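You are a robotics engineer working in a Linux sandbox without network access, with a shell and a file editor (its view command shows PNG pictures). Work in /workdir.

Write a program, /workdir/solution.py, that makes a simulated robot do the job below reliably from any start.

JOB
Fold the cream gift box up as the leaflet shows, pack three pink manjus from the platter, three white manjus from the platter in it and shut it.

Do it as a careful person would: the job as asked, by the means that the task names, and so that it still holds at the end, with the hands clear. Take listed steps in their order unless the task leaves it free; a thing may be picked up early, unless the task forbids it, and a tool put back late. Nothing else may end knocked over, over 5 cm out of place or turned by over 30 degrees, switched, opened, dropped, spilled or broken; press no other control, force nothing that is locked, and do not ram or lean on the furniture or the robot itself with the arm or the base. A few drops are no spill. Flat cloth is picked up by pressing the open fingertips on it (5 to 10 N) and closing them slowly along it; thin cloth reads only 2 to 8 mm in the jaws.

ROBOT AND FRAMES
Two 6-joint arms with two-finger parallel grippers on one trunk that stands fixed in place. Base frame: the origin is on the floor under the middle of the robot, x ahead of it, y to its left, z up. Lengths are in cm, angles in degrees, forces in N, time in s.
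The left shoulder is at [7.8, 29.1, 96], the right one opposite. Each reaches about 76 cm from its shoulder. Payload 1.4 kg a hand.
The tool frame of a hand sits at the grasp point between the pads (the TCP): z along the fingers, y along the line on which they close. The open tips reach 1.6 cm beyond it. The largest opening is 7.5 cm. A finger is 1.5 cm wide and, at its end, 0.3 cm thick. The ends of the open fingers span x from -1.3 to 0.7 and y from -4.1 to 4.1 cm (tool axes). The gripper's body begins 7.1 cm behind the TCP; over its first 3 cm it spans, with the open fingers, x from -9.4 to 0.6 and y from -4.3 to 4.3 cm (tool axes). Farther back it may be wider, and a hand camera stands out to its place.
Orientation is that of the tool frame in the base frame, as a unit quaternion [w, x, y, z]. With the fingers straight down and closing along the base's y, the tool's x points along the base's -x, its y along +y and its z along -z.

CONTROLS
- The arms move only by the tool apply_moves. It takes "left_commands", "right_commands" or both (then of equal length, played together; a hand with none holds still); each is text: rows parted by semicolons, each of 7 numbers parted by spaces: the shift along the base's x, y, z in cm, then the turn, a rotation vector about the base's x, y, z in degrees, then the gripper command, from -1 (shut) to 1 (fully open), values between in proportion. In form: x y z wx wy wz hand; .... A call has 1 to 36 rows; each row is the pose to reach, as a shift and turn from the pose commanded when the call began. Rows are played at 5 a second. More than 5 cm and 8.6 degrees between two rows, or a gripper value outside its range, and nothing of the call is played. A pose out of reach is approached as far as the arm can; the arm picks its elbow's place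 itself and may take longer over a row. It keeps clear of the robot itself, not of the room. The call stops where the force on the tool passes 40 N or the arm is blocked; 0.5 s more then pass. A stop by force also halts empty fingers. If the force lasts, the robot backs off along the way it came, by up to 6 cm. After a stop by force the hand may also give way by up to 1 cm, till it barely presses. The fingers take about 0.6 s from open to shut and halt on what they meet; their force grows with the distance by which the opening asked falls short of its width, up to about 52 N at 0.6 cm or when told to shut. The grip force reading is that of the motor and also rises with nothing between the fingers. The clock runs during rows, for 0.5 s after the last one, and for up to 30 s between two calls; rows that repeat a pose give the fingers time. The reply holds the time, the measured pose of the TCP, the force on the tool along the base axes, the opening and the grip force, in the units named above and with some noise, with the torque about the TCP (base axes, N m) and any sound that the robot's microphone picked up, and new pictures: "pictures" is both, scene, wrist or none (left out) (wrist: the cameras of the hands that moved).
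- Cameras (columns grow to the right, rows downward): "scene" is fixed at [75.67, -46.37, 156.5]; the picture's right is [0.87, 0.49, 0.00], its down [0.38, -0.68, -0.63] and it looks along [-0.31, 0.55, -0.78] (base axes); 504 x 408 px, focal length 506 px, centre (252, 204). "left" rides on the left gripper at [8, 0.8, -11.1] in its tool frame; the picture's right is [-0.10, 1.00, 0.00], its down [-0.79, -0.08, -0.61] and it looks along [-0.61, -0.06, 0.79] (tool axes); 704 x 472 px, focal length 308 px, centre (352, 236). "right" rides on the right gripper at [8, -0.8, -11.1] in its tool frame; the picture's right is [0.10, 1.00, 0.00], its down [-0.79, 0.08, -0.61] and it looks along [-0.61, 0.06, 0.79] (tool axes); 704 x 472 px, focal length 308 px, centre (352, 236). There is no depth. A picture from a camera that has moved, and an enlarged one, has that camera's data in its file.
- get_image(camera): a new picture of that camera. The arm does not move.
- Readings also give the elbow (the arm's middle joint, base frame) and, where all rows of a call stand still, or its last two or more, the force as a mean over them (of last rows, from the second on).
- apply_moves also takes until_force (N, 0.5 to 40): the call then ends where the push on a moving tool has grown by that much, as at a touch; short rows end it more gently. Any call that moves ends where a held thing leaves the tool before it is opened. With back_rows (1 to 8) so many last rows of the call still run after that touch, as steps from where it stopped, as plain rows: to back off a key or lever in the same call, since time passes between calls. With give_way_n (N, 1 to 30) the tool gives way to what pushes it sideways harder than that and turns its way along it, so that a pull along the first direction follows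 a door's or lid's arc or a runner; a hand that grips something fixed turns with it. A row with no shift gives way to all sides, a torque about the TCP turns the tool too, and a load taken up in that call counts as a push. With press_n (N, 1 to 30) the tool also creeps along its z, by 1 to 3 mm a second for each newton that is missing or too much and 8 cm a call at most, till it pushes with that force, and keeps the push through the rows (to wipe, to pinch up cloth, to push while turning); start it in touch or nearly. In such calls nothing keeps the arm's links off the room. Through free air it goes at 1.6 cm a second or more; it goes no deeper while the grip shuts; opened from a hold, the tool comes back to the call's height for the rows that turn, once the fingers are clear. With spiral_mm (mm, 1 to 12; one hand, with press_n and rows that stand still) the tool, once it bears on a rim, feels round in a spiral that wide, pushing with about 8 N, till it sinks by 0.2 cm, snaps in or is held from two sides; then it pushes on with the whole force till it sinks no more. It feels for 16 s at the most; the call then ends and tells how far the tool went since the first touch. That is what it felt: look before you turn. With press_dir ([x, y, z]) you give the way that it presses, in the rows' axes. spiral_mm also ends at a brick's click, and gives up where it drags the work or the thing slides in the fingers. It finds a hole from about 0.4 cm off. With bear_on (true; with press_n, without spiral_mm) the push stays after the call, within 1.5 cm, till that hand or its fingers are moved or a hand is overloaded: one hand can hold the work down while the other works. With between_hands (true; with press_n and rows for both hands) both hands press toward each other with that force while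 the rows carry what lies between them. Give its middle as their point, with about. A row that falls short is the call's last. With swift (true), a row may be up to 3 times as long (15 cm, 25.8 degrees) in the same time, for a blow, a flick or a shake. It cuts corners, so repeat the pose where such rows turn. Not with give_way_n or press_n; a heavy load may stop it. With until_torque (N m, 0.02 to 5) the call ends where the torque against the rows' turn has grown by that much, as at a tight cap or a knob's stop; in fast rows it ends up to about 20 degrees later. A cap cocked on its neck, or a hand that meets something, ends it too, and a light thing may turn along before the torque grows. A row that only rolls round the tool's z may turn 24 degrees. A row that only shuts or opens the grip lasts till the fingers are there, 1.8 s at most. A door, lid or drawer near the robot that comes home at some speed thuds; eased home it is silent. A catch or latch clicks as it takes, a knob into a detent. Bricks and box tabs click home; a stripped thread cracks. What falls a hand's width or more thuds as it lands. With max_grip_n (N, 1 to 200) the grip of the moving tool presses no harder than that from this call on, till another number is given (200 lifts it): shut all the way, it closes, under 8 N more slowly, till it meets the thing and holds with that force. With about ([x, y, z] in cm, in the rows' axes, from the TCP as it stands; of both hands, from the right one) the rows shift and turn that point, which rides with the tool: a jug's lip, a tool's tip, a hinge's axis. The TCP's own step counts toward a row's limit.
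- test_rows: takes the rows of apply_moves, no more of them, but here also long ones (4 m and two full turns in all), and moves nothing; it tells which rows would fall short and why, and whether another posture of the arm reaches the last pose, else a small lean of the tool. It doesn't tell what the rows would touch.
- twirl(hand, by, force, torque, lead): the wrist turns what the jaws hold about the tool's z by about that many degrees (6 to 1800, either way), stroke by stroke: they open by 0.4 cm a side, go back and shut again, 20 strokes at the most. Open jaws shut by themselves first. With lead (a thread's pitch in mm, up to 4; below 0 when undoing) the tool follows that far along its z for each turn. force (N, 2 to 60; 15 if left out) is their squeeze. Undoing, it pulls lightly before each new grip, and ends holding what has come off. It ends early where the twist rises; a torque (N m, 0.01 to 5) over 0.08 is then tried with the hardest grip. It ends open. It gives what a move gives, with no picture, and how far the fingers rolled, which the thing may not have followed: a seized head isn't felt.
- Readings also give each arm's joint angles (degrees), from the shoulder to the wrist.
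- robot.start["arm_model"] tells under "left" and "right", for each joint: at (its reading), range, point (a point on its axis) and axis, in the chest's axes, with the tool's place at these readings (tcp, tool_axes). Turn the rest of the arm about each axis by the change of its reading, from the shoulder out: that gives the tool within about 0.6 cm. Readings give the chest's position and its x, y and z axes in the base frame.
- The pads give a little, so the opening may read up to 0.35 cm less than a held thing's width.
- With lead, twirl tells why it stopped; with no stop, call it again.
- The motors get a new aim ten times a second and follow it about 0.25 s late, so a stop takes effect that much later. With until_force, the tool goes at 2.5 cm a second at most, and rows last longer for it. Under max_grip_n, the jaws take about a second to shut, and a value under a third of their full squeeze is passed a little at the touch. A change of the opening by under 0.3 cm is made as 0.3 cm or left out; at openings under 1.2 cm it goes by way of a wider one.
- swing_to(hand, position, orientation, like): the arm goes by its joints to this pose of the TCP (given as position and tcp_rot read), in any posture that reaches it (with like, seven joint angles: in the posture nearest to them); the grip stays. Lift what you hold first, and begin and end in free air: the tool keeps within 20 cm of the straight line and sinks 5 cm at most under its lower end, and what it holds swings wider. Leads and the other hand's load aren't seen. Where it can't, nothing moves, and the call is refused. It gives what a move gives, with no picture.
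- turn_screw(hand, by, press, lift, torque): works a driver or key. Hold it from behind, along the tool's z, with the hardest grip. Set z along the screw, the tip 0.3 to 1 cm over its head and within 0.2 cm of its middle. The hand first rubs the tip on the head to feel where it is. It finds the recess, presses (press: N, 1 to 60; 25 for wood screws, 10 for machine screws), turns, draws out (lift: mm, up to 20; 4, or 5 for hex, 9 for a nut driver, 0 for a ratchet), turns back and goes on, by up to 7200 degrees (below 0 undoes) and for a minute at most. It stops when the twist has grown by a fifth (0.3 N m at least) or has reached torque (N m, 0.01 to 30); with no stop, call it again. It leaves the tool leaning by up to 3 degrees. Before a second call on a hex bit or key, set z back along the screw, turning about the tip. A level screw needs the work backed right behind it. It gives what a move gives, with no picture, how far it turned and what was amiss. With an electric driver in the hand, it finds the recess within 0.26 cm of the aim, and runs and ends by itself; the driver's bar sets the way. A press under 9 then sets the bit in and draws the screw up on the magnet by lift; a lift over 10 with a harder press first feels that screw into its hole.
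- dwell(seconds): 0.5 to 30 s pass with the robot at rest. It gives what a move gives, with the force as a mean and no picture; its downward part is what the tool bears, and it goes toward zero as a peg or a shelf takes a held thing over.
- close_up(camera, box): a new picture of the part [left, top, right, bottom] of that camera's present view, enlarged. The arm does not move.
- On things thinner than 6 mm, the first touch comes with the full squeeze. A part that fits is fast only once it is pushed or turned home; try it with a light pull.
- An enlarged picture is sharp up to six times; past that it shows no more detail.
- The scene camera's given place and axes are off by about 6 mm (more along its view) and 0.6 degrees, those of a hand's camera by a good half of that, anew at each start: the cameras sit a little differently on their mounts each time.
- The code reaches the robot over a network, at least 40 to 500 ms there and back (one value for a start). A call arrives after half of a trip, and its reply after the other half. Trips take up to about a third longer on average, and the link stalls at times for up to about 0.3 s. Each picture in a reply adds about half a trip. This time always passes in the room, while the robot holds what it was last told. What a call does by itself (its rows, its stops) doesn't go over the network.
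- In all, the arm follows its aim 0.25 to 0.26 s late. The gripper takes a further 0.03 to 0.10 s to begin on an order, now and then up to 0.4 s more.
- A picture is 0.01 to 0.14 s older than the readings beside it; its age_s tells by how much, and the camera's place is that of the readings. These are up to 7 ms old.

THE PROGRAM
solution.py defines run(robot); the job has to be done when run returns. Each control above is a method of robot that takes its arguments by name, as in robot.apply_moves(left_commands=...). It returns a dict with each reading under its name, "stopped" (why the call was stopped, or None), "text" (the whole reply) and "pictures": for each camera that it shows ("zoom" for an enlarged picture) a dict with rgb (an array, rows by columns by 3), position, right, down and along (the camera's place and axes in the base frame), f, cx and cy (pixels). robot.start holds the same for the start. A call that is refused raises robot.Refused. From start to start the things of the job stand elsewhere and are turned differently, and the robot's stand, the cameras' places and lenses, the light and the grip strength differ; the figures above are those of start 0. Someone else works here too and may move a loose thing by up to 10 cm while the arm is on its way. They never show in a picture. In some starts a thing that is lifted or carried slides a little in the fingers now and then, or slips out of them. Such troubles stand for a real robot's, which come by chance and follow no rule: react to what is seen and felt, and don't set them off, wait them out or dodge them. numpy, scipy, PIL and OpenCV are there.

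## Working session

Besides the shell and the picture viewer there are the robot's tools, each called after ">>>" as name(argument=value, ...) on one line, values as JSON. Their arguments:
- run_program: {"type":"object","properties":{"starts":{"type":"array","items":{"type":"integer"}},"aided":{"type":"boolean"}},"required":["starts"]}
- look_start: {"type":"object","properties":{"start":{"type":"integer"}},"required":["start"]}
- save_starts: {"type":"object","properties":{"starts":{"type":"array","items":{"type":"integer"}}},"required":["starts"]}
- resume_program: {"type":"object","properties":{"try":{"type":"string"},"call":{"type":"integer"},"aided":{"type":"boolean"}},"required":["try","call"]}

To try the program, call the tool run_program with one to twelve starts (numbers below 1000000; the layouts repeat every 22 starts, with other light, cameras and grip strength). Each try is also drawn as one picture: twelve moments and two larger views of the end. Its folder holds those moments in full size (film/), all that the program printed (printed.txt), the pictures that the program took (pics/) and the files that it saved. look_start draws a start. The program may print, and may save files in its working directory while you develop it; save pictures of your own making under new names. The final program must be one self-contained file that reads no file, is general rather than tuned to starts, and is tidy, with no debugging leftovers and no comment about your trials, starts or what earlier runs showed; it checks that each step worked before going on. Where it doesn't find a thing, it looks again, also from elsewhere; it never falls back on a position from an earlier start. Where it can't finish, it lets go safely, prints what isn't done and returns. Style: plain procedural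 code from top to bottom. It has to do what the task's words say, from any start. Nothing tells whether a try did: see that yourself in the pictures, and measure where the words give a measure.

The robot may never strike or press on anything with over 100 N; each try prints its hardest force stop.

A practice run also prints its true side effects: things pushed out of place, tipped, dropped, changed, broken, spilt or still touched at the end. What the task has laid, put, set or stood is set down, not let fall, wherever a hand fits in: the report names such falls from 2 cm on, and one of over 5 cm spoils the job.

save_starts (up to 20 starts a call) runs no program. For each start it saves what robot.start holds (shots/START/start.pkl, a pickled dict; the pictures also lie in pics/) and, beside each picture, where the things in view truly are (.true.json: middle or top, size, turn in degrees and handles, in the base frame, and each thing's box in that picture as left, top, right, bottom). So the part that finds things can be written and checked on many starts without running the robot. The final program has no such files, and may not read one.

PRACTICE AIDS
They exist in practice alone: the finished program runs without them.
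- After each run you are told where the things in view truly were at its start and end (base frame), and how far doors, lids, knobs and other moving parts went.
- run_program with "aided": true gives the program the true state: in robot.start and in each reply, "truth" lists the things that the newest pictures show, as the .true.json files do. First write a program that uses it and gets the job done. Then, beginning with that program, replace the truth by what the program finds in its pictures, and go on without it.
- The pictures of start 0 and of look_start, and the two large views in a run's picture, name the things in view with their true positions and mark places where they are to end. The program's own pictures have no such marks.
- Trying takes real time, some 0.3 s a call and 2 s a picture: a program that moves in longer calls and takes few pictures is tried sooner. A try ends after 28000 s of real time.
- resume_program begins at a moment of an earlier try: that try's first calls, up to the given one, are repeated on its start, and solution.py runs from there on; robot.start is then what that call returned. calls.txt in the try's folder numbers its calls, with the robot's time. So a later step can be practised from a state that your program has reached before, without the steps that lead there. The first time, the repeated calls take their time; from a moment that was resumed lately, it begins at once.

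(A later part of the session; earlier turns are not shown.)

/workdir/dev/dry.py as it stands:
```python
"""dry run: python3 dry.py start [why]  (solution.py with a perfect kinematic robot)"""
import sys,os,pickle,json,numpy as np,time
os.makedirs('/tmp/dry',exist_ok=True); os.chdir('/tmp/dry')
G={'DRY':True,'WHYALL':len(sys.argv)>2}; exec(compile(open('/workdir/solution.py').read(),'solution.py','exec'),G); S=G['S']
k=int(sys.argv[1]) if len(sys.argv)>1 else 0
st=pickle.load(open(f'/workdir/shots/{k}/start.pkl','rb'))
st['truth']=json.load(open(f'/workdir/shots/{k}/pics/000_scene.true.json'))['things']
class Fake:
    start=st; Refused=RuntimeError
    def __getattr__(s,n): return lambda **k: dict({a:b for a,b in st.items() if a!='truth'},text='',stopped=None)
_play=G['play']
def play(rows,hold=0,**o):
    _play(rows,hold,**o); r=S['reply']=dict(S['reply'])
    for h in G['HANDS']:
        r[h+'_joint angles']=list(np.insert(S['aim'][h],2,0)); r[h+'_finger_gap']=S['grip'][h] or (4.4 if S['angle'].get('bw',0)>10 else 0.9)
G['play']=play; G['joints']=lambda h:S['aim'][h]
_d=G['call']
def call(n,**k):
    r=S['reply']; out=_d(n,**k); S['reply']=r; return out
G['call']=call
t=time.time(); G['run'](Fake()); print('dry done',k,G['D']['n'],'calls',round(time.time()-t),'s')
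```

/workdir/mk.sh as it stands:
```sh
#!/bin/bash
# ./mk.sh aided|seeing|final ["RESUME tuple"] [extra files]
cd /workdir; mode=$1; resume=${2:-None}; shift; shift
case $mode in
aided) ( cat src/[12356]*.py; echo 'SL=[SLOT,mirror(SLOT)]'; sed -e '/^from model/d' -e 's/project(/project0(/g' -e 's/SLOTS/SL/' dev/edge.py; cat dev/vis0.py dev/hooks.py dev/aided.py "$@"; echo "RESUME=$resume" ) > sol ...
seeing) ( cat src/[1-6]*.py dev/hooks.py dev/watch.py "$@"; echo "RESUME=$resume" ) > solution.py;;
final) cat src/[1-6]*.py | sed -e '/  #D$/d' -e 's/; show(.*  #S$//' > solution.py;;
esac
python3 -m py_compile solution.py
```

```bash
cd /workdir; cp -r src /tmp/src_071; sed -i "s#'\.\./src/#'src/#g; s#edit('watch.py'#edit('dev/watch.py'#" /tmp/e.py; cd dev; PYTHONPATH=. python3 /tmp/e.py && cd .. && ./mk.sh seeing && cd dev && OMP_NUM_THREADS=1 python3 dry.py 0 why 2>&1 | tail -60 | cut -c1-170
```

```text
front 16.879407174513783 true 13.500229628926576 back 71.50796093013157
views left 5
views right 5
 > fold the left side l c0.0 robot5.0 p[-13. 0. 3.] z[0.1 -0. ] r c0.6 base6.8 p[6. 0. 0.] z[-0. 0.4]
 > move the box l c0.0 lbe1.5 p[-10. 3. 7.] z[0. 0.]
 > fold the right side r c0.5 manjus5.4 p[13. -6. 3.] z[-0.1 0. ] l c0.7 robot0.6 p[-3. -5. 0.] z[0.4 0.1]
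 > move the box l c0.0 lbe1.5 p[-10. 3. 7.] z[0. 0.]
 > fold the left front ear l c4.9 robot0.5 p[-13. -11. 6.] z[0.4 -0.3] r c0.2 rs2.9 p[5. -0. 0.] z[-0. 0.3]
 > fold the right front ear r c4.3 rs5.4 p[13. -11. 6.] z[-0.4 0.2] l c0.0 rs2.4 p[-0. 4. 0.] z[0. 0.]
 > fold the left back ear l c2.3 ls5.5 p[-13. 11. 6.] z[0.4 -0.2] r c0.4 rfe2.3 p[0. -4. 0.] z[-0. 0.3]
 > fold the right back ear l c5.2 rbe5.3 p[14. 10. 6.] z[0.2 0.1] r c0.8 lfe1.6 p[0. -10. 0.] z[-0. 0.3]
 > lift the front r c1.0 rs1.7 p[8. -15. 3.] z[-0.1 0. ] l c0.5 lbe1.6 p[-4. -3. 0.] z[0.1 -0.2]
 > raise the front r c0.3 robot3.0 p[-0. -16. 5.] z[0. 0.2] l c0.9 rbe1.1 p[0. 2. 0.] z[0.1 -0.2]
 > roll the front r c0.2 table1.3 p[2. -16. 8.] z[0. 0.2] l c0.4 lbe1.8 p[-3. 2. 0.] z[0.1 -0.2]
 > move the box l c0.0 base2.9 p[10. 3. 7.] z[0. 0.]
 > fold the tuck flap l c0.0 lf7.0 p[-3. 29. 3.] z[0. -0.1] r c1.6 rbe0.7 p[-0. 17. 0.] z[-0.1 0.6]
 > fold the right wing l c0.0 lf3.3 p[12. 19. 3.] z[-0.1 0. ] r c1.4 lbe1.0 p[-7. 15. 0.] z[-0.2 0.5]
 > fold the left wing l c0.0 lf3.3 p[-12. 19. 3.] z[0.1 -0. ] r c1.1 rbe2.1 p[5. 17. 0.] z[-0.3 0.4]
 > move the box l c0.0 base2.9 p[10. 3. 7.] z[0. 0.]
 > crease the back wall l c0.0 robot1.4 p[-10. -2. 7.] z[0. 0.4]
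 > pack r c0.1 manjus1.7 p[24. -2. 7.] z[0.1 0.2] r c0.1 iw1.8 p[0. -3. 7.] z[-0. 0.2]
 > pack l c0.4 rs1.0 p[24. 6. 7.] z[0.5 0.1] l c0.8 rs0.4 p[6. -3. 7.] z[0.3 -0.5]
 > pack r c0.5 manjus2.0 p[24. 14. 7.] z[0.2 0.6] r c0.5 fw2.2 p[-0. 4. 7.] z[-0.1 0.6]
 > pack r c0.4 manjus3.7 p[32. -2. 7.] z[0.3 0.5] r c0.6 rs0.4 p[6. 3. 7.] z[0.3 0.5]
   why 0 of 130 l:reach n130 -99.0;
 > pack r c0.4 manjus3.9 p[32. 6. 7.] z[0.2 0.5] r c0.5 ls0.3 p[-6. 3. 7.] z[-0.3 0.5]
   why 0 of 130 l:reach n130 -99.0;
 > pack r c0.6 platter1.4 p[32. 14. 7.] z[0.3 0.7] r c0.4 iw0.0 p[-6. -3. 7.] z[-0.1 0.5]
 > shut the lid l c1.1 rbe2.1 p[1. 28. 10.] z[0.5 -0.2] r c1.1 robot1.6 p[1. -10. 7.] z[-0.2 0.6]
The box is folded, packed and shut.
dry done 0 305 calls 50 s
```

>>> run_program(starts=[0,8,13,5], aided=true)

```text
start 0: the program ran to its end; ended at 945 s after 337 calls; force stops 0; side effects: bun box front is still touched; bun box roll is still touched; bun box inner is still touched; bun box left side is still touched; picture: runs/072_start0/film.png
truly, at the start (base frame, cm): cream gift box middle [40.8, 15.8, 72.1], turned -46.0 degrees; pink manju middle [63.1, 0.9, 74.2], turned -45.0 degrees; cream gift box inside top [40.9, 16.0, 72.3], turned -46.0 degrees; pink manju middle [57.6, -4.6, 74.2], turned -45.0 degrees; pink manju middle [52.1, -10.1, 74.2], turned -45.0 degrees; white manju middle [57.8, -15.8, 74.2], turned -45.0 degrees; white manju middle [63.3, -10.2, 74.2], turned -45.0 degrees; white manju middle [68.8, -4.7, 74.2], turned -45.0 degrees; cream gift box left front ear middle [24.6, 17.9, 72.1], turned to -0.0 degrees (shut 90.0, open 0.0); cream gift box front wall middle [33.4, 8.8, 72.1], turned to -0.0 degrees (shut 90.0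, open 0.0); cream gift box wall top middle [31.3, 6.8, 72.1], turned to -0.0 degrees (shut 90.0, open 0.0); cream gift box left side middle [32.0, 25.0, 72.1], turned to 0.0 degrees (shut 90.0, open 0.0); cream gift box inner wall middle [29.3, 4.8, 72.1], turned to -0.0 degrees (shut 90.0, open 0.0); cream gift box right front ear middle [42.2, -0.4, 72.1], turned to -0.0 degrees (shut 90.0, open 0.0); cream gift box left back ear middle [39.3, 32.1, 72.1], turned to 0.0 degrees (shut 90.0, open 0.0); cream gift box back wall middle [48.2, 22.9, 72.1], turned to -0.0 degrees (shut 90.0, open 0.0)
truly, at the end (base frame, cm): cream gift box middle [27.0, -49.1, 80.6], turned -33.0 degrees; pink manju middle [66.0, -5.9, 74.2], turned -59.0 degrees; pink manju middle [58.4, -6.2, 74.2], turned -54.0 degrees; pink manju middle [52.2, -10.7, 74.2], turned -52.0 degrees; white manju middle [57.1, -17.0, 74.2], turned -52.0 degrees; white manju middle [63.3, -12.1, 74.2], turned -51.0 degrees; white manju middle [70.0, -7.8, 74.2], turned -52.0 degrees; cream gift box inner wall middle [22.8, -45.7, 91.3], turned to 112.0 degrees (shut 90.0, open 0.0); cream gift box front wall middle [22.3, -48.2, 89.5], turned to 16.1 degrees (shut 90.0, open 0.0); cream gift box wall top middle [21.3, -47.4, 92.1], turned to 5.6 degrees (shut 90.0, open 0.0); cream gift box left front ear middle [18.9, -42.7, 84.3], turned to 86.6 degrees (shut 90.0, open 0.0); cream gift box right front ear middle [30.2, -50.0, 91.1], turned to 86.3 degrees (shut 90.0, open 0.0); cream gift box left side middle [20.3, -41.9, 76.4], turned to 83.0 degrees (shut 90.0, open 0.0); cream gift box right side middle [36.0, -51.9, 85.8], turned to 84.0 degrees (shut 90.0, open 0.0); cream gift box right back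 ear middle [37.5, -50.5, 78.5], turned to 95.2 degrees (shut 90.0, open 0.0); cream gift box back wall middle [32.1, -49.5, 71.7], turned to -1.5 degrees (shut 90.0, open 0.0)
truly, parts that move: cream gift box left front ear turns from 90 (shut) to 0 (open) degrees: -0 at the start, -10.5 to 159.9 on the way, 86.6 at the end; cream gift box front wall turns from 90 (shut) to 0 (open) degrees: -0 at the start, -0 to 90.5 on the way, 16.1 at the end; cream gift box wall top turns from 90 (shut) to 0 (open) degrees: -0 at the start, -0 to 34.1 on the way, 5.6 at the end; cream gift box left side turns from 90 (shut) to 0 (open) degrees: 0 at the start, 0 to 139.7 on the way, 83 at the end; cream gift box inner wall turns from 90 (shut) to 0 (open) degrees: -0 at the start, -0 to 126.3 on the way, 112 at the end; cream gift box right front ear turns from 90 (shut) to 0 (open) degrees: -0 at the start, -13.7 to 148.1 on the way, 86.3 at the end; cream gift box left back ear turns from 90 (shut) to 0 (open) degrees: 0 at the start, -10.5 to 164.7 on the way, 97.3 at the end; cream gift box back wall turns from 90 (shut) to 0 (open) degrees: -0 at the start, -1.7 to 9.3 on the way, -1.5 at the end
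Stopped: the box is not to be seen. Not done: fold the tray; fold the back wall, the wings and the flap; pack the pink manjus; pack the white manjus; shut the box.

start 8: the program ran to its end; ended at 899 s after 342 calls; force stops 0; side effects: bun box is still touched; bun box front is still touched; bun box inner is still touched; picture: runs/072_start8/film.png
truly, at the start (base frame, cm): cream gift box middle [44.1, 11.7, 72.1], turned -50.0 degrees; pink manju middle [55.6, -13.6, 74.2], turned -45.0 degrees; cream gift box inside top [44.3, 11.8, 72.3], turned -50.0 degrees; pink manju middle [66.7, -2.6, 74.2], turned -45.0 degrees; pink manju middle [61.2, -8.1, 74.2], turned -45.0 degrees; white manju middle [61.3, -19.3, 74.2], turned -45.0 degrees; white manju middle [72.3, -8.3, 74.2], turned -45.0 degrees; white manju middle [66.8, -13.8, 74.2], turned -45.0 degrees; cream gift box left front ear middle [28.1, 14.7, 72.1], turned to -0.0 degrees (shut 90.0, open 0.0); cream gift box inner wall middle [32.0, 1.3, 72.1], turned to -0.0 degrees (shut 90.0, open 0.0); cream gift box wall top middle [34.2, 3.2, 72.1], turned to -0.0 degrees (shut 90.0, open 0.0); cream gift box front wall middle [36.4, 5.0, 72.1], turned to -0.0 degrees (shut 90.0, open 0.0); cream gift box left side middle [35.9, 21.4, 72.1], turned to 0.0 degrees (shut 90.0, open 0.0); cream gift box right front ear middle [44.6, -4.6, 72.1], turned to -0.0 degrees (shut 90.0, open 0.0); cream gift box left back ear middle [43.6, 27.9, 72.1], turned to 0.0 degrees (shut 90.0, open 0.0); cream gift box right side middle [52.4, 2.0, 72.1], turned to 0.0 degrees (shut 90.0, open 0.0)
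truly, at the end (base frame, cm): cream gift box middle [22.2, -39.1, 81.1], turned -54.0 degrees; pink manju middle [55.7, -13.6, 74.2], turned -45.0 degrees; cream gift box inside top [22.4, -39.0, 81.1], turned -54.0 degrees; pink manju middle [68.1, -9.9, 74.2], turned 3.0 degrees; pink manju middle [61.9, -9.3, 74.2], turned -36.0 degrees; white manju middle [61.3, -19.3, 74.2], turned -45.0 degrees; white manju middle [72.7, -8.8, 74.2], turned -41.0 degrees; white manju middle [66.8, -14.3, 74.2], turned -48.0 degrees; cream gift box inner wall middle [22.7, -42.5, 91.0], turned to 121.1 degrees (shut 90.0, open 0.0); cream gift box front wall middle [20.8, -43.4, 89.9], turned to 35.4 degrees (shut 90.0, open 0.0); cream gift box wall top middle [21.6, -43.9, 92.6], turned to 15.9 degrees (shut 90.0, open 0.0); cream gift box right front ear middle [27.2, -47.5, 86.1], turned to 96.1 degrees (shut 90.0, open 0.0); cream gift box left front ear middle [18.4, -34.7, 91.1], turned to 95.3 degrees (shut 90.0, open 0.0); cream gift box right side middle [30.2, -46.4, 79.3], turned to 79.0 degrees (shut 90.0, open 0.0); cream gift box left side middle [17.9, -29.5, 85.5], turned to 67.2 degrees (shut 90.0, open 0.0); cream gift box right back ear middle [30.9, -40.5, 74.5], turned to 94.5 degrees (shut 90.0, open 0.0)
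truly, parts that move: cream gift box left front ear turns from 90 (shut) to 0 (open) degrees: -0 at the start, -12.2 to 157.6 on the way, 95.3 at the end; cream gift box inner wall turns from 90 (shut) to 0 (open) degrees: -0 at the start, -0 to 127.7 on the way, 121.1 at the end; cream gift box wall top turns from 90 (shut) to 0 (open) degrees: -0 at the start, -0 to 28.3 on the way, 15.9 at the end; cream gift box front wall turns from 90 (shut) to 0 (open) degrees: -0 at the start, -0 to 90.4 on the way, 35.4 at the end; cream gift box left side turns from 90 (shut) to 0 (open) degrees: 0 at the start, 0 to 140.5 on the way, 67.2 at the end; cream gift box right front ear turns from 90 (shut) to 0 (open) degrees: -0 at the start, -13.2 to 149.4 on the way, 96.1 at the end; cream gift box left back ear turns from 90 (shut) to 0 (open) degrees: 0 at the start, -12.2 to 166.4 on the way, 61.6 at the end; cream gift box right side turns from 90 (shut) to 0 (open) degrees: 0 at the start, 0 to 141 on the way, 79 at the end
Stopped: the move ended early: stopped in row 6 (right hand): the held thing left the tool; the commanded pose is now the measured one. Not done: fold the tray; fold the back wall, the wings and the flap; pack the pink manjus; pack the white manjus; shut the box.

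start 13: the program ran to its end; ended at 967 s after 392 calls; force stops 0; side effects: none; picture: runs/072_start13/film.png
truly, at the start (base frame, cm): cream gift box middle [38.2, 16.0, 72.1], turned -45.0 degrees; pink manju middle [59.6, 4.5, 74.2], turned -45.0 degrees; cream gift box inside top [38.3, 16.1, 72.3], turned -45.0 degrees; pink manju middle [54.1, -1.1, 74.2], turned -45.0 degrees; pink manju middle [48.6, -6.6, 74.2], turned -45.0 degrees; white manju middle [59.8, -6.7, 74.2], turned -45.0 degrees; white manju middle [54.2, -12.2, 74.2], turned -45.0 degrees; white manju middle [65.3, -1.2, 74.2], turned -45.0 degrees; cream gift box left front ear middle [22.0, 17.9, 72.1], turned to -0.0 degrees (shut 90.0, open 0.0); cream gift box right front ear middle [39.8, -0.2, 72.1], turned to -0.0 degrees (shut 90.0, open 0.0); cream gift box front wall middle [30.9, 8.8, 72.1], turned to -0.0 degrees (shut 90.0, open 0.0); cream gift box wall top middle [28.9, 6.8, 72.1], turned to -0.0 degrees (shut 90.0, open 0.0); cream gift box inner wall middle [26.9, 4.8, 72.1], turned to -0.0 degrees (shut 90.0, open 0.0); cream gift box left side middle [29.3, 25.1, 72.1], turned to 0.0 degrees (shut 90.0, open 0.0); cream gift box left back ear middle [36.5, 32.2, 72.1], turned to 0.0 degrees (shut 90.0, open 0.0); cream gift box right side middle [47.1, 7.0, 72.1], turned to 0.0 degrees (shut 90.0, open 0.0)
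truly, at the end (base frame, cm): cream gift box middle [42.4, 13.0, 72.2], turned -41.0 degrees; pink manju middle [59.6, 4.5, 74.2], turned -45.0 degrees; cream gift box inside top [42.5, 13.1, 72.3], turned -41.0 degrees; pink manju middle [54.1, -1.1, 74.2], turned -45.0 degrees; pink manju middle [48.6, -6.6, 74.2], turned -45.0 degrees; white manju middle [59.8, -6.7, 74.2], turned -45.0 degrees; white manju middle [54.2, -12.2, 74.2], turned -45.0 degrees; white manju middle [65.3, -1.2, 74.2], turned -45.0 degrees; cream gift box left lid wing middle [46.9, 35.9, 72.2], turned to 0.1 degrees (shut 90.0, open 0.0); cream gift box left back ear middle [41.1, 23.2, 75.0], turned to 99.0 degrees (shut 90.0, open 0.0); cream gift box left side middle [34.5, 19.9, 74.7], turned to 82.6 degrees (shut 90.0, open 0.0); cream gift box lid middle [55.5, 28.0, 72.1], turned to -0.0 degrees (shut 90.0, open 0.0); cream gift box back wall middle [49.1, 20.7, 72.1], turned to -0.0 degrees (shut 90.0, open 0.0); cream gift box lid flap middle [61.6, 34.9, 72.2], turned to 0.0 degrees (shut 90.0, open 0.0); cream gift box inner wall middle [35.9, 5.6, 78.8], turned to 70.0 degrees (shut 90.0, open 0.0); cream gift box right back ear middle [52.8, 13.2, 75.0], turned to 95.2 degrees (shut 90.0, open 0.0)
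truly, parts that move: cream gift box left front ear turns from 90 (shut) to 0 (open) degrees: -0 at the start, -9.4 to 147.8 on the way, 87.2 at the end; cream gift box right front ear turns from 90 (shut) to 0 (open) degrees: -0 at the start, -9.5 to 156.5 on the way, 88.7 at the end; cream gift box front wall turns from 90 (shut) to 0 (open) degrees: -0 at the start, -0 to 91.1 on the way, 51.8 at the end; cream gift box wall top turns from 90 (shut) to 0 (open) degrees: -0 at the start, -0 to 12.7 on the way, 1.5 at the end; cream gift box inner wall turns from 90 (shut) to 0 (open) degrees: -0 at the start, -0 to 119.8 on the way, 70 at the end; cream gift box left side turns from 90 (shut) to 0 (open) degrees: 0 at the start, 0 to 139.1 on the way, 82.6 at the end; cream gift box left back ear turns from 90 (shut) to 0 (open) degrees: 0 at the start, -9.3 to 167.3 on the way, 99 at the end; cream gift box right side turns from 90 (shut) to 0 (open) degrees: 0 at the start, 0 to 139.2 on the way, 82.5 at the end
Stopped: could not lock the front wall. Not done: fold the tray; fold the back wall, the wings and the flap; pack the pink manjus; pack the white manjus; shut the box.

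start 5: the program ran to its end; ended at 1007 s after 407 calls; force stops 0; side effects: bun box front is still touched; bun box inner is still touched; picture: runs/072_start5/film.png
truly, at the start (base frame, cm): cream gift box middle [41.8, 12.5, 72.1], turned -42.0 degrees; pink manju middle [61.2, -8.1, 74.2], turned -45.0 degrees; cream gift box inside top [41.9, 12.6, 72.3], turned -42.0 degrees; pink manju middle [66.7, -2.6, 74.2], turned -45.0 degrees; pink manju middle [55.7, -13.6, 74.2], turned -45.0 degrees; white manju middle [72.3, -8.3, 74.2], turned -45.0 degrees; white manju middle [66.8, -13.8, 74.2], turned -45.0 degrees; white manju middle [61.3, -19.3, 74.2], turned -45.0 degrees; cream gift box left front ear middle [25.5, 13.5, 72.1], turned to -0.0 degrees (shut 90.0, open 0.0); cream gift box left side middle [32.4, 21.1, 72.1], turned to 0.0 degrees (shut 90.0, open 0.0); cream gift box front wall middle [34.9, 4.9, 72.1], turned to -0.0 degrees (shut 90.0, open 0.0); cream gift box wall top middle [33.0, 2.8, 72.1], turned to -0.0 degrees (shut 90.0, open 0.0); cream gift box inner wall middle [31.1, 0.7, 72.1], turned to -0.0 degrees (shut 90.0, open 0.0); cream gift box right front ear middle [44.3, -3.6, 72.1], turned to -0.0 degrees (shut 90.0, open 0.0); cream gift box left back ear middle [39.2, 28.6, 72.1], turned to 0.0 degrees (shut 90.0, open 0.0); cream gift box back wall middle [48.7, 20.1, 72.1], turned to -0.0 degrees (shut 90.0, open 0.0)
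truly, at the end (base frame, cm): cream gift box middle [31.0, -42.3, 84.5], turned -34.0 degrees; pink manju middle [61.2, -8.1, 74.2], turned -45.0 degrees; cream gift box inside top [31.1, -42.1, 84.5], turned -34.0 degrees; pink manju middle [66.7, -2.6, 74.2], turned -45.0 degrees; pink manju middle [55.7, -13.6, 74.2], turned -45.0 degrees; white manju middle [72.3, -8.3, 74.2], turned -45.0 degrees; white manju middle [66.8, -13.8, 74.2], turned -45.0 degrees; white manju middle [61.3, -19.3, 74.2], turned -45.0 degrees; cream gift box inner wall middle [24.6, -43.5, 89.3], turned to 110.3 degrees (shut 90.0, open 0.0); cream gift box front wall middle [24.2, -46.1, 88.1], turned to 76.0 degrees (shut 90.0, open 0.0); cream gift box wall top middle [22.7, -44.8, 90.1], turned to 12.0 degrees (shut 90.0, open 0.0); cream gift box right front ear middle [29.1, -48.4, 93.0], turned to 88.7 degrees (shut 90.0, open 0.0); cream gift box right side middle [36.1, -44.7, 93.3], turned to 89.6 degrees (shut 90.0, open 0.0); cream gift box left side middle [24.0, -36.6, 79.2], turned to 90.3 degrees (shut 90.0, open 0.0); cream gift box right back ear middle [39.6, -38.8, 89.6], turned to 91.8 degrees (shut 90.0, open 0.0); cream gift box back wall middle [38.2, -35.3, 82.4], turned to 9.3 degrees (shut 90.0, open 0.0)
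truly, parts that move: cream gift box left front ear turns from 90 (shut) to 0 (open) degrees: -0 at the start, -9.4 to 158.7 on the way, 89.3 at the end; cream gift box left side turns from 90 (shut) to 0 (open) degrees: 0 at the start, 0 to 139.1 on the way, 90.3 at the end; cream gift box front wall turns from 90 (shut) to 0 (open) degrees: -0 at the start, -0.1 to 91.1 on the way, 76 at the end; cream gift box wall top turns from 90 (shut) to 0 (open) degrees: -0 at the start, -0.6 to 32.8 on the way, 12 at the end; cream gift box inner wall turns from 90 (shut) to 0 (open) degrees: -0 at the start, -0.2 to 125.7 on the way, 110.3 at the end; cream gift box right front ear turns from 90 (shut) to 0 (open) degrees: -0 at the start, -10.1 to 140.7 on the way, 88.7 at the end; cream gift box left back ear turns from 90 (shut) to 0 (open) degrees: 0 at the start, -9.4 to 160.6 on the way, 77.1 at the end; cream gift box back wall turns from 90 (shut) to 0 (open) degrees: -0 at the start, -0.3 to 12.9 on the way, 9.3 at the end
Stopped: the box is not to be seen. Not done: fold the tray; fold the back wall, the wings and the flap; pack the pink manjus; pack the white manjus; shut the box.
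```

```bash
cd /workdir; for s in 13 0; do echo == $s; sed -n '/lift the front/,$p' runs/072_start$s/log.txt | cut -c1-175 | head -48; done; grep -h "@" runs/072_start5/log.txt | awk 'NR%4==1'
```

```text
== 13
 > lift the front r c1.0 rs1.6 p[8. -16. 3.] z[-0.1 0. ] l c0.9 lbe1.3 p[-2. -5. 0.] z[0.1 -0.5]
[227] up R [6.2 -14.6 4.9] e[-0.4 -0.4 -0.3] F[8. -3. -2.] g6.6 fw=30 wt=4 iw=2 rs=83 box[1.  1.1]0
 = [233] look u19.2 v37.3 -46 q0.86 e[-0. -0.] 1 fw11 wt2
   @ 234 cpu 76 wall 1212
 > raise the front r c0.2 robot2.3 p[-0. -16. 5.] z[-0. 0.2] l c1.7 lbe2.4 p[0. 4. 0.] z[0.1 -0.2]
[240] over R [-0.1 -5.6 9. ] e[-0.1 0. 0.2] F[0. -7. 1.] g6.5 fw=75 wt=8 iw=6 box[0.9 1.1]1
[242] pinch R [-0.1 -9.3 7.5] e[-0.1 -0.4 -0. ] F[-0. 1. 0.] g0.2 fw=67 wt=12 iw=12 box[0.9 1.1]1
[243] bent R [-0.1 -12.6 3.6] e[-0.1 -0.2 -0.2] F[1. 2. 3.] g0.2 fw=15 iw=81 box[0.9 1.1]1
Trying to raise the front wall: apply_moves was refused: row 1 steps farther than a row can; nothing moved
While withdrawing: the right hand cannot reach [31.6  4.8 81.8]
 = [250] look u19.7 v37.3 -42 q0.87 e[ 0.1 -0.1] -0 fw23 wt27 iw27
   @ 251 cpu 85 wall 1344
 > roll the front r c0.0 table1.3 p[-0. -16. 8.] z[0. 0.2] l c0.9 lbe1.3 p[-0. 2. 0.] z[0.2 -0.5]
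[257] raised R [0.1 -8.5 7.6] e[0.1 -0.1 -0.3] F[0. -4. 1.] g4.3 fw=70 wt=6 iw=68 box[1.1 1.1]-0
[262] roll 156 R [0. -7.8 6.6] e[0. -0.2 -0.4] F[1. -2. 1.] g4.7 fw=73 wt=9 iw=79 box[1.1 1.1]-0
[263] roll 173 R [0. -7. 6.2] e[0. -0.1 0.3] F[1. -2. 2.] g5.3 fw=82 iw=78 box[1.1 1.1]-0
[266] roll 189 R [-0. -5.9 5. ] e[-0. 0.4 0.1] F[1. -0. 4.] g5.0 lfe=91 rfe=91 fw=91 iw=87 box[1.1 1.1]-0
[267] roll 204 R [0. -6. 4.1] e[0. 0.1 0.1] F[1. -3. 4.] g4.4 lfe=90 wt=10 iw=104 box[1. 1.]-0
[270] roll 219 R [-0. -5.7 3.4] e[-0. 0.2 0.3] F[-0. -2. 7.] g3.8 wt=11 iw=111 box[1. 1.]-0
   # 272 stopped in row 2 (right hand): the held thing left the tool; the commanded pose is now the measured one
Trying to lock the front wall: the move ended early: stopped in row 2 (right hand): the held thing left the tool; the commanded pose is now the measured one
 = [279] look u19.7 v37.4 -42 q0.89 e[ 0. -0.] -0 fw47 wt36 iw37
   @ 280 cpu 97 wall 1462
 > roll the front r c0.4 table1.3 p[3. -11. 10.] z[-0. 0.2] l c1.0 rbe2.1 p[-0. 4. 0.] z[0.1 -0.2]
[286] raised R [2.5 -8.1 6.1] e[0. -0.2 -0.7] F[-1. -5. 3.] g4.9 rfe=89 fw=74 wt=4 iw=88 box[1.  1.1]-0
[291] roll 173 R [2.5 -7.3 5.3] e[0. -0.4 -0.5] F[-1. 0. 1.] g5.2 lfe=88 rfe=93 fw=80 wt=6 iw=97 box[1.  1.1]-0
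[292] roll 189 R [2.6 -6.3 5. ] e[0.1 0.1 0.1] F[0. -3. 1.] g4.9 fw=85 iw=98 box[1.  1.1]-0
[294] roll 204 R [2.5 -5.7 4.2] e[-0. 0.3 0.2] F[-1. 1. 4.] g4.3 fw=90 iw=106 box[1.  1.1]-0
   # 295 stopped in row 2 (right hand): the held thing left the tool; the commanded pose is now the measured one
Trying to lock the front wall: the move ended early: stopped in row 2 (right hand): the held thing left the tool; the commanded pose is now the measured one
 = [302] look u19.7 v37.7 -42 q0.88 e[0. 0.] -0 lfe84/87 fw47 wt37 iw37
   @ 303 cpu 108 wall 1571
 > roll the front r c0.0 table1.3 p[-0. -11. 10.] z[0. 0.2] l c1.4 rbe1.8 p[-0. 4. 0.] z[-0.2 -0.3]
[309] raised R [-0. -8.3 6.3] e[-0. -0.4 -0.4] F[-1. -2. 1.] g4.9 rfe=89 fw=73 wt=4 iw=87 box[1. 1.]-0
[314] roll 173 R [-0. -7.3 5.2] e[-0. -0.4 -0.7] F[-0. -2. 1.] g5.2 rfe=93 fw=81 wt=6 iw=97 box[1. 1.]-0
[315] roll 189 R [0.1 -6.3 5.2] e[0.1 0. 0.4] F[0. -3. 1.] g4.9 fw=83 iw=95 box[1. 1.]-0
[318] roll 204 R [-0.1 -5.6 4. ] e[-0.1 0.4 0.1] F[-2. 2. 2.] g4.3 lfe=90 fw=89 iw=107 box[1. 1.]-0
[320] roll 219 R [-0.1 -5.8 3.4] e[-0.1 0.1 0.3] F[-1. -2. 5.] g3.8 rfe=90 wt=8 iw=116 box[1. 1.]-0
   # 323 stopped in row 2 (right hand): the held thing left the tool; the commanded pose is now the measured one
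Trying to lock the front wall: the move ended early: stopped in row 2 (right hand): the held thing left the tool; the commanded pose is now the measured one
   # 325 right hand out of reach, approached as far as the arm can: row 6 (row 6: the arm would meet the other arm; short by 0.4 cm and 0.0 degrees)
   # 326 right hand out of reach, approached as far as the arm can: row 1 (row 1: the arm would meet the other arm; short by 1.0 cm and 0.0 degrees)
 = [331] look u19.7 v37.9 -42 q0.89 e[ 0.1 -0. ] 1 lfe81/87 fw47 wt38 iw38/69
   @ 332 cpu 120 wall 1672
 > roll the front r c0.4 table1.3 p[-0. -12. 10.] z[-0. 0.1] l c1.1 lbe1.3 p[-0. 2. 0.] z[0.2 -0.5]
[338] raised R [-0.2 -8.4 5.6] e[-0.2 -0.6 -1.2] F[0. -4. 3.] g4.8 lfe=96 rfe=96 fw=91 wt=6 iw=91 box[1.1 0.9]1
[343] roll 173 R [-0.1 -7.4 4.9] e[-0.1 -0.5 -1.3] F[1. 0. 2.] g5.1 lfe=90 rfe=93 fw=89 wt=7 iw=104 box[1.1 0.9]1
[348] roll 189 R [0.1 -6.7 4.5] e[0.1 -0.3 -0.6] F[-1. -2. 3.] g5.1 lfe=90 fw=90 iw=105 box[1.1 0.9]1
== 0
 > lift the front r c1.0 rs1.6 p[8. -15. 3.] z[-0.1 -0. ] l c0.5 lbe1.2 p[-4. -3. 0.] z[0.1 -0.2]
[210] up R [5.6 -15.2 4.9] e[-0.9 -1.1 -0.3] F[6. -5. -2.] g6.6 fw=32 wt=4 iw=2 box[ 1.2 -0.3]-5
 = [216] look u19.3 v38.0 -50 q0.93 e[-0. -0.] -0 fw11 wt2 iw3
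   @ 217 cpu 68 wall 1242
 > move the box l c0.0 base2.9 p[10. 3. 7.] z[0. 0.]
[222] moved L [10.3 3.5 3.1] e[-0.1 -0.3 -0.3] F[-2. -0. 0.] g0.2 fw=12 rs=89 box[1.1 0.3]4
 = [225] look u19.6 v38.3 -45 q0.93 e[-0.1 -0.1] -1
   @ 226 cpu 70 wall 1280
 > raise the front r c0.5 robot3.3 p[0. -16. 6.] z[-0. 0.2] l c1.3 lbe2.3 p[0. 4. 0.] z[0.1 -0.2]
[232] over R [-0.4 -5.6 9.2] e[-0.4 -0.2 0.4] F[0. -7. 1.] g6.5 fw=76 wt=8 iw=7 box[0.9 0. ]-1
[234] pinch R [-0.2 -9.5 7.5] e[-0.2 -0.5 -0. ] F[1. 1. 1.] g0.2 fw=69 wt=11 iw=11 box[ 0.9 -0.1]-1
[235] bent R [-0.1 -13.3 2.9] e[-0.1 -0.5 -0.2] F[-1. 2. 4.] g0.2 fw=8 iw=80 box[ 0.9 -0.1]-1
 = [242] look u19.6 v38.2 -45 q0.94 e[-0. -0.] -1 fw24 wt24
   @ 243 cpu 79 wall 1425
 > roll the front r c0.0 table1.3 p[0. -16. 8.] z[-0. 0.2] l c0.8 lbe1.5 p[-3. 2. 0.] z[-0.1 -0.3]
[249] raised R [-0.3 -8.7 7.9] e[-0.3 -0.1 -0.3] F[0. -4. 2.] g4.1 fw=68 wt=6 iw=67 box[ 0.9 -0. ]-1
[254] roll 156 R [-0.1 -7.7 6.7] e[-0.1 -0.2 -0.3] F[-1. -3. 2.] g5.0 fw=72 wt=8 iw=80 box[ 0.9 -0. ]-1
[255] roll 173 R [0.1 -6.9 6.2] e[0.1 0. 0.4] F[-2. -4. 3.] g5.2 fw=78 iw=82 box[ 0.9 -0. ]-1
[256] roll 189 R [0. -6.2 5. ] e[0. 0.2 0.2] F[-2. -3. 2.] g4.9 fw=82 wt=9 iw=93 box[ 0.9 -0. ]-1
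[261] roll 204 R [0. -5.7 3.9] e[0. 0.4 -0.1] F[-1. -1. 4.] g4.4 lfe=103 fw=90 ls=86 iw=102 rfe=91 box[ 0.9 -0. ]-1
[262] roll 219 R [0.1 -6. 2.9] e[0.1 -0. -0.2] F[-1. -5. 5.] g3.8 lfe=91 ls=85 iw=119 box[ 0.9 -0. ]-1
[263] roll 233 R [0.1 -6.2 2.8] e[0.1 0. 0.4] F[-1. -3. 5.] g3.3 lfe=90 wt=13 iw=122 rfe=90 box[ 0.9 -0. ]-1
   # 265 stopped in row 2 (right hand): the held thing left the tool; the commanded pose is now the measured one
Trying to lock the front wall: the move ended early: stopped in row 2 (right hand): the held thing left the tool; the commanded pose is now the measured one
 = [272] look u19.6 v38.3 -45 q0.89 e[ 0. -0.1] -0 lfe105/89 fw49 wt40 iw44/73
   @ 273 cpu 90 wall 1575
 > roll the front r c0.4 table1.3 p[0. -12. 10.] z[-0. 0.2] l c1.2 lbe1.5 p[-3. 2. 0.] z[-0.1 -0.3]
[279] raised R [-0.2 -8.2 5.4] e[-0.2 -0.6 -0.5] F[-0. -4. 1.] g5.2 lfe=89 fw=72 wt=11 ls=83 iw=93 rfe=88 box[ 0.9 -0.1]-0
[284] roll 189 R [0.1 -6.8 4.3] e[0.1 -0.4 -0.5] F[-1. -1. 1.] g4.9 lfe=93 fw=83 wt=13 ls=86 iw=102 rfe=88 box[ 0.9 -0.1]-0
[287] roll 204 R [0.2 -5.9 4.2] e[0.2 0.2 0.2] F[-0. -1. 2.] g4.3 lfe=100 fw=87 iw=100 box[ 0.9 -0.1]-0
[288] roll 219 R [0.2 -5.9 3. ] e[0.2 -0. -0.1] F[1. -5. 4.] g3.8 lfe=91 fw=89 wt=15 iw=114 rfe=90 box[ 0.9 -0.1]-0
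   # 289 stopped in row 2 (right hand): the held thing left the tool; the commanded pose is now the measured one
Trying to lock the front wall: the move ended early: stopped in row 2 (right hand): the held thing left the tool; the commanded pose is now the measured one
 = [296] look u19.6 v38.3 -45 q0.89 e[0. 0.] -0 lfe105/89 fw49 wt40 iw44/73
   @ 297 cpu 102 wall 1676
 > roll the front r c0.4 table1.3 p[0. -12. 10.] z[-0. 0.2] l c0.9 lbe1.0 p[-0. 2. 0.] z[0.2 -0.5]
[303] raised R [-0.4 -8.3 5.5] e[-0.4 -0.7 -0.5] F[-0. -4. 2.] g5.1 lfe=89 fw=74 wt=11 iw=91 rfe=88 box[ 1. -0.]-0
[308] roll 189 R [0.1 -6.8 4.3] e[0.1 -0.4 -0.5] F[-1. 2. 1.] g5.1 lfe=90 fw=83 wt=14 iw=100 rfe=88 box[ 1. -0.]-0
[311] roll 204 R [0.1 -6.1 4. ] e[0.1 -0. 0. ] F[0. -2. 3.] g4.4 lfe=94 fw=85 iw=103 box[ 1. -0.]-0
[312] roll 219 R [0.2 -6. 3.2] e[0.2 -0.1 0.1] F[-0. -4. 2.] g3.8 lfe=91 fw=88 iw=112 rfe=89 box[ 1. -0.]-0
[316] roll 233 R [0.1 -6.2 2.7] e[0.1 0. 0.4] F[1. -4. 7.] g3.2 fw=90 wt=17 iw=120 rfe=91 box[ 1. -0.]-0
[319] roll 244 R [-0. -6.3 1.9] e[-0. 0.2 0.2] F[1. -4. 9.] g2.8 wt=23 iw=125 box[ 1. -0.]-0
   # 320 stopped in row 1 (right hand): the held thing left the tool; the commanded pose is now the measured one
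Trying to lock the front wall: the move ended early: stopped in row 1 (right hand): the held thing left the tool; the commanded pose is now the measured one
 = [327] look u20.9 v40.6 -40 q0.22 e[-15. -54.6] 1 rs90 ls84/90 rbe100/96 lfe106/88 fw46/68 wt45/12 iw46/108
 = [329] look u33.1 v35.1 -51 q0.30 e[-19.6 -42.1] 12 rs83/90 ls88 rbe3/96 lbe90 lfe105/88 fw112/68 wt13 iw13/108
 = [331] look u44.7 v34.0 -52 q0.36 e[-27.1 -33.1] 13 rs69/90 ls87/90 rbe2/96 lbe87 lfe108/88 fw94/68 wt29/12 iw29/108
 = [335] look u44.6 v33.6 -51 q0.38 e[-43.7 -49.1] -31 rs69/84 ls87/82 rbe-1/95 lbe77 rfe91/86 lfe103/87 fw89/14 wt3/7 iw3/115
   @ 46 cpu 12 wall 124
   @ 98 cpu 27 wall 395
   @ 152 cpu 46 wall 694
   @ 206 cpu 63 wall 1036
   @ 288 cpu 100 wall 1512
   @ 365 cpu 128 wall 1798
```

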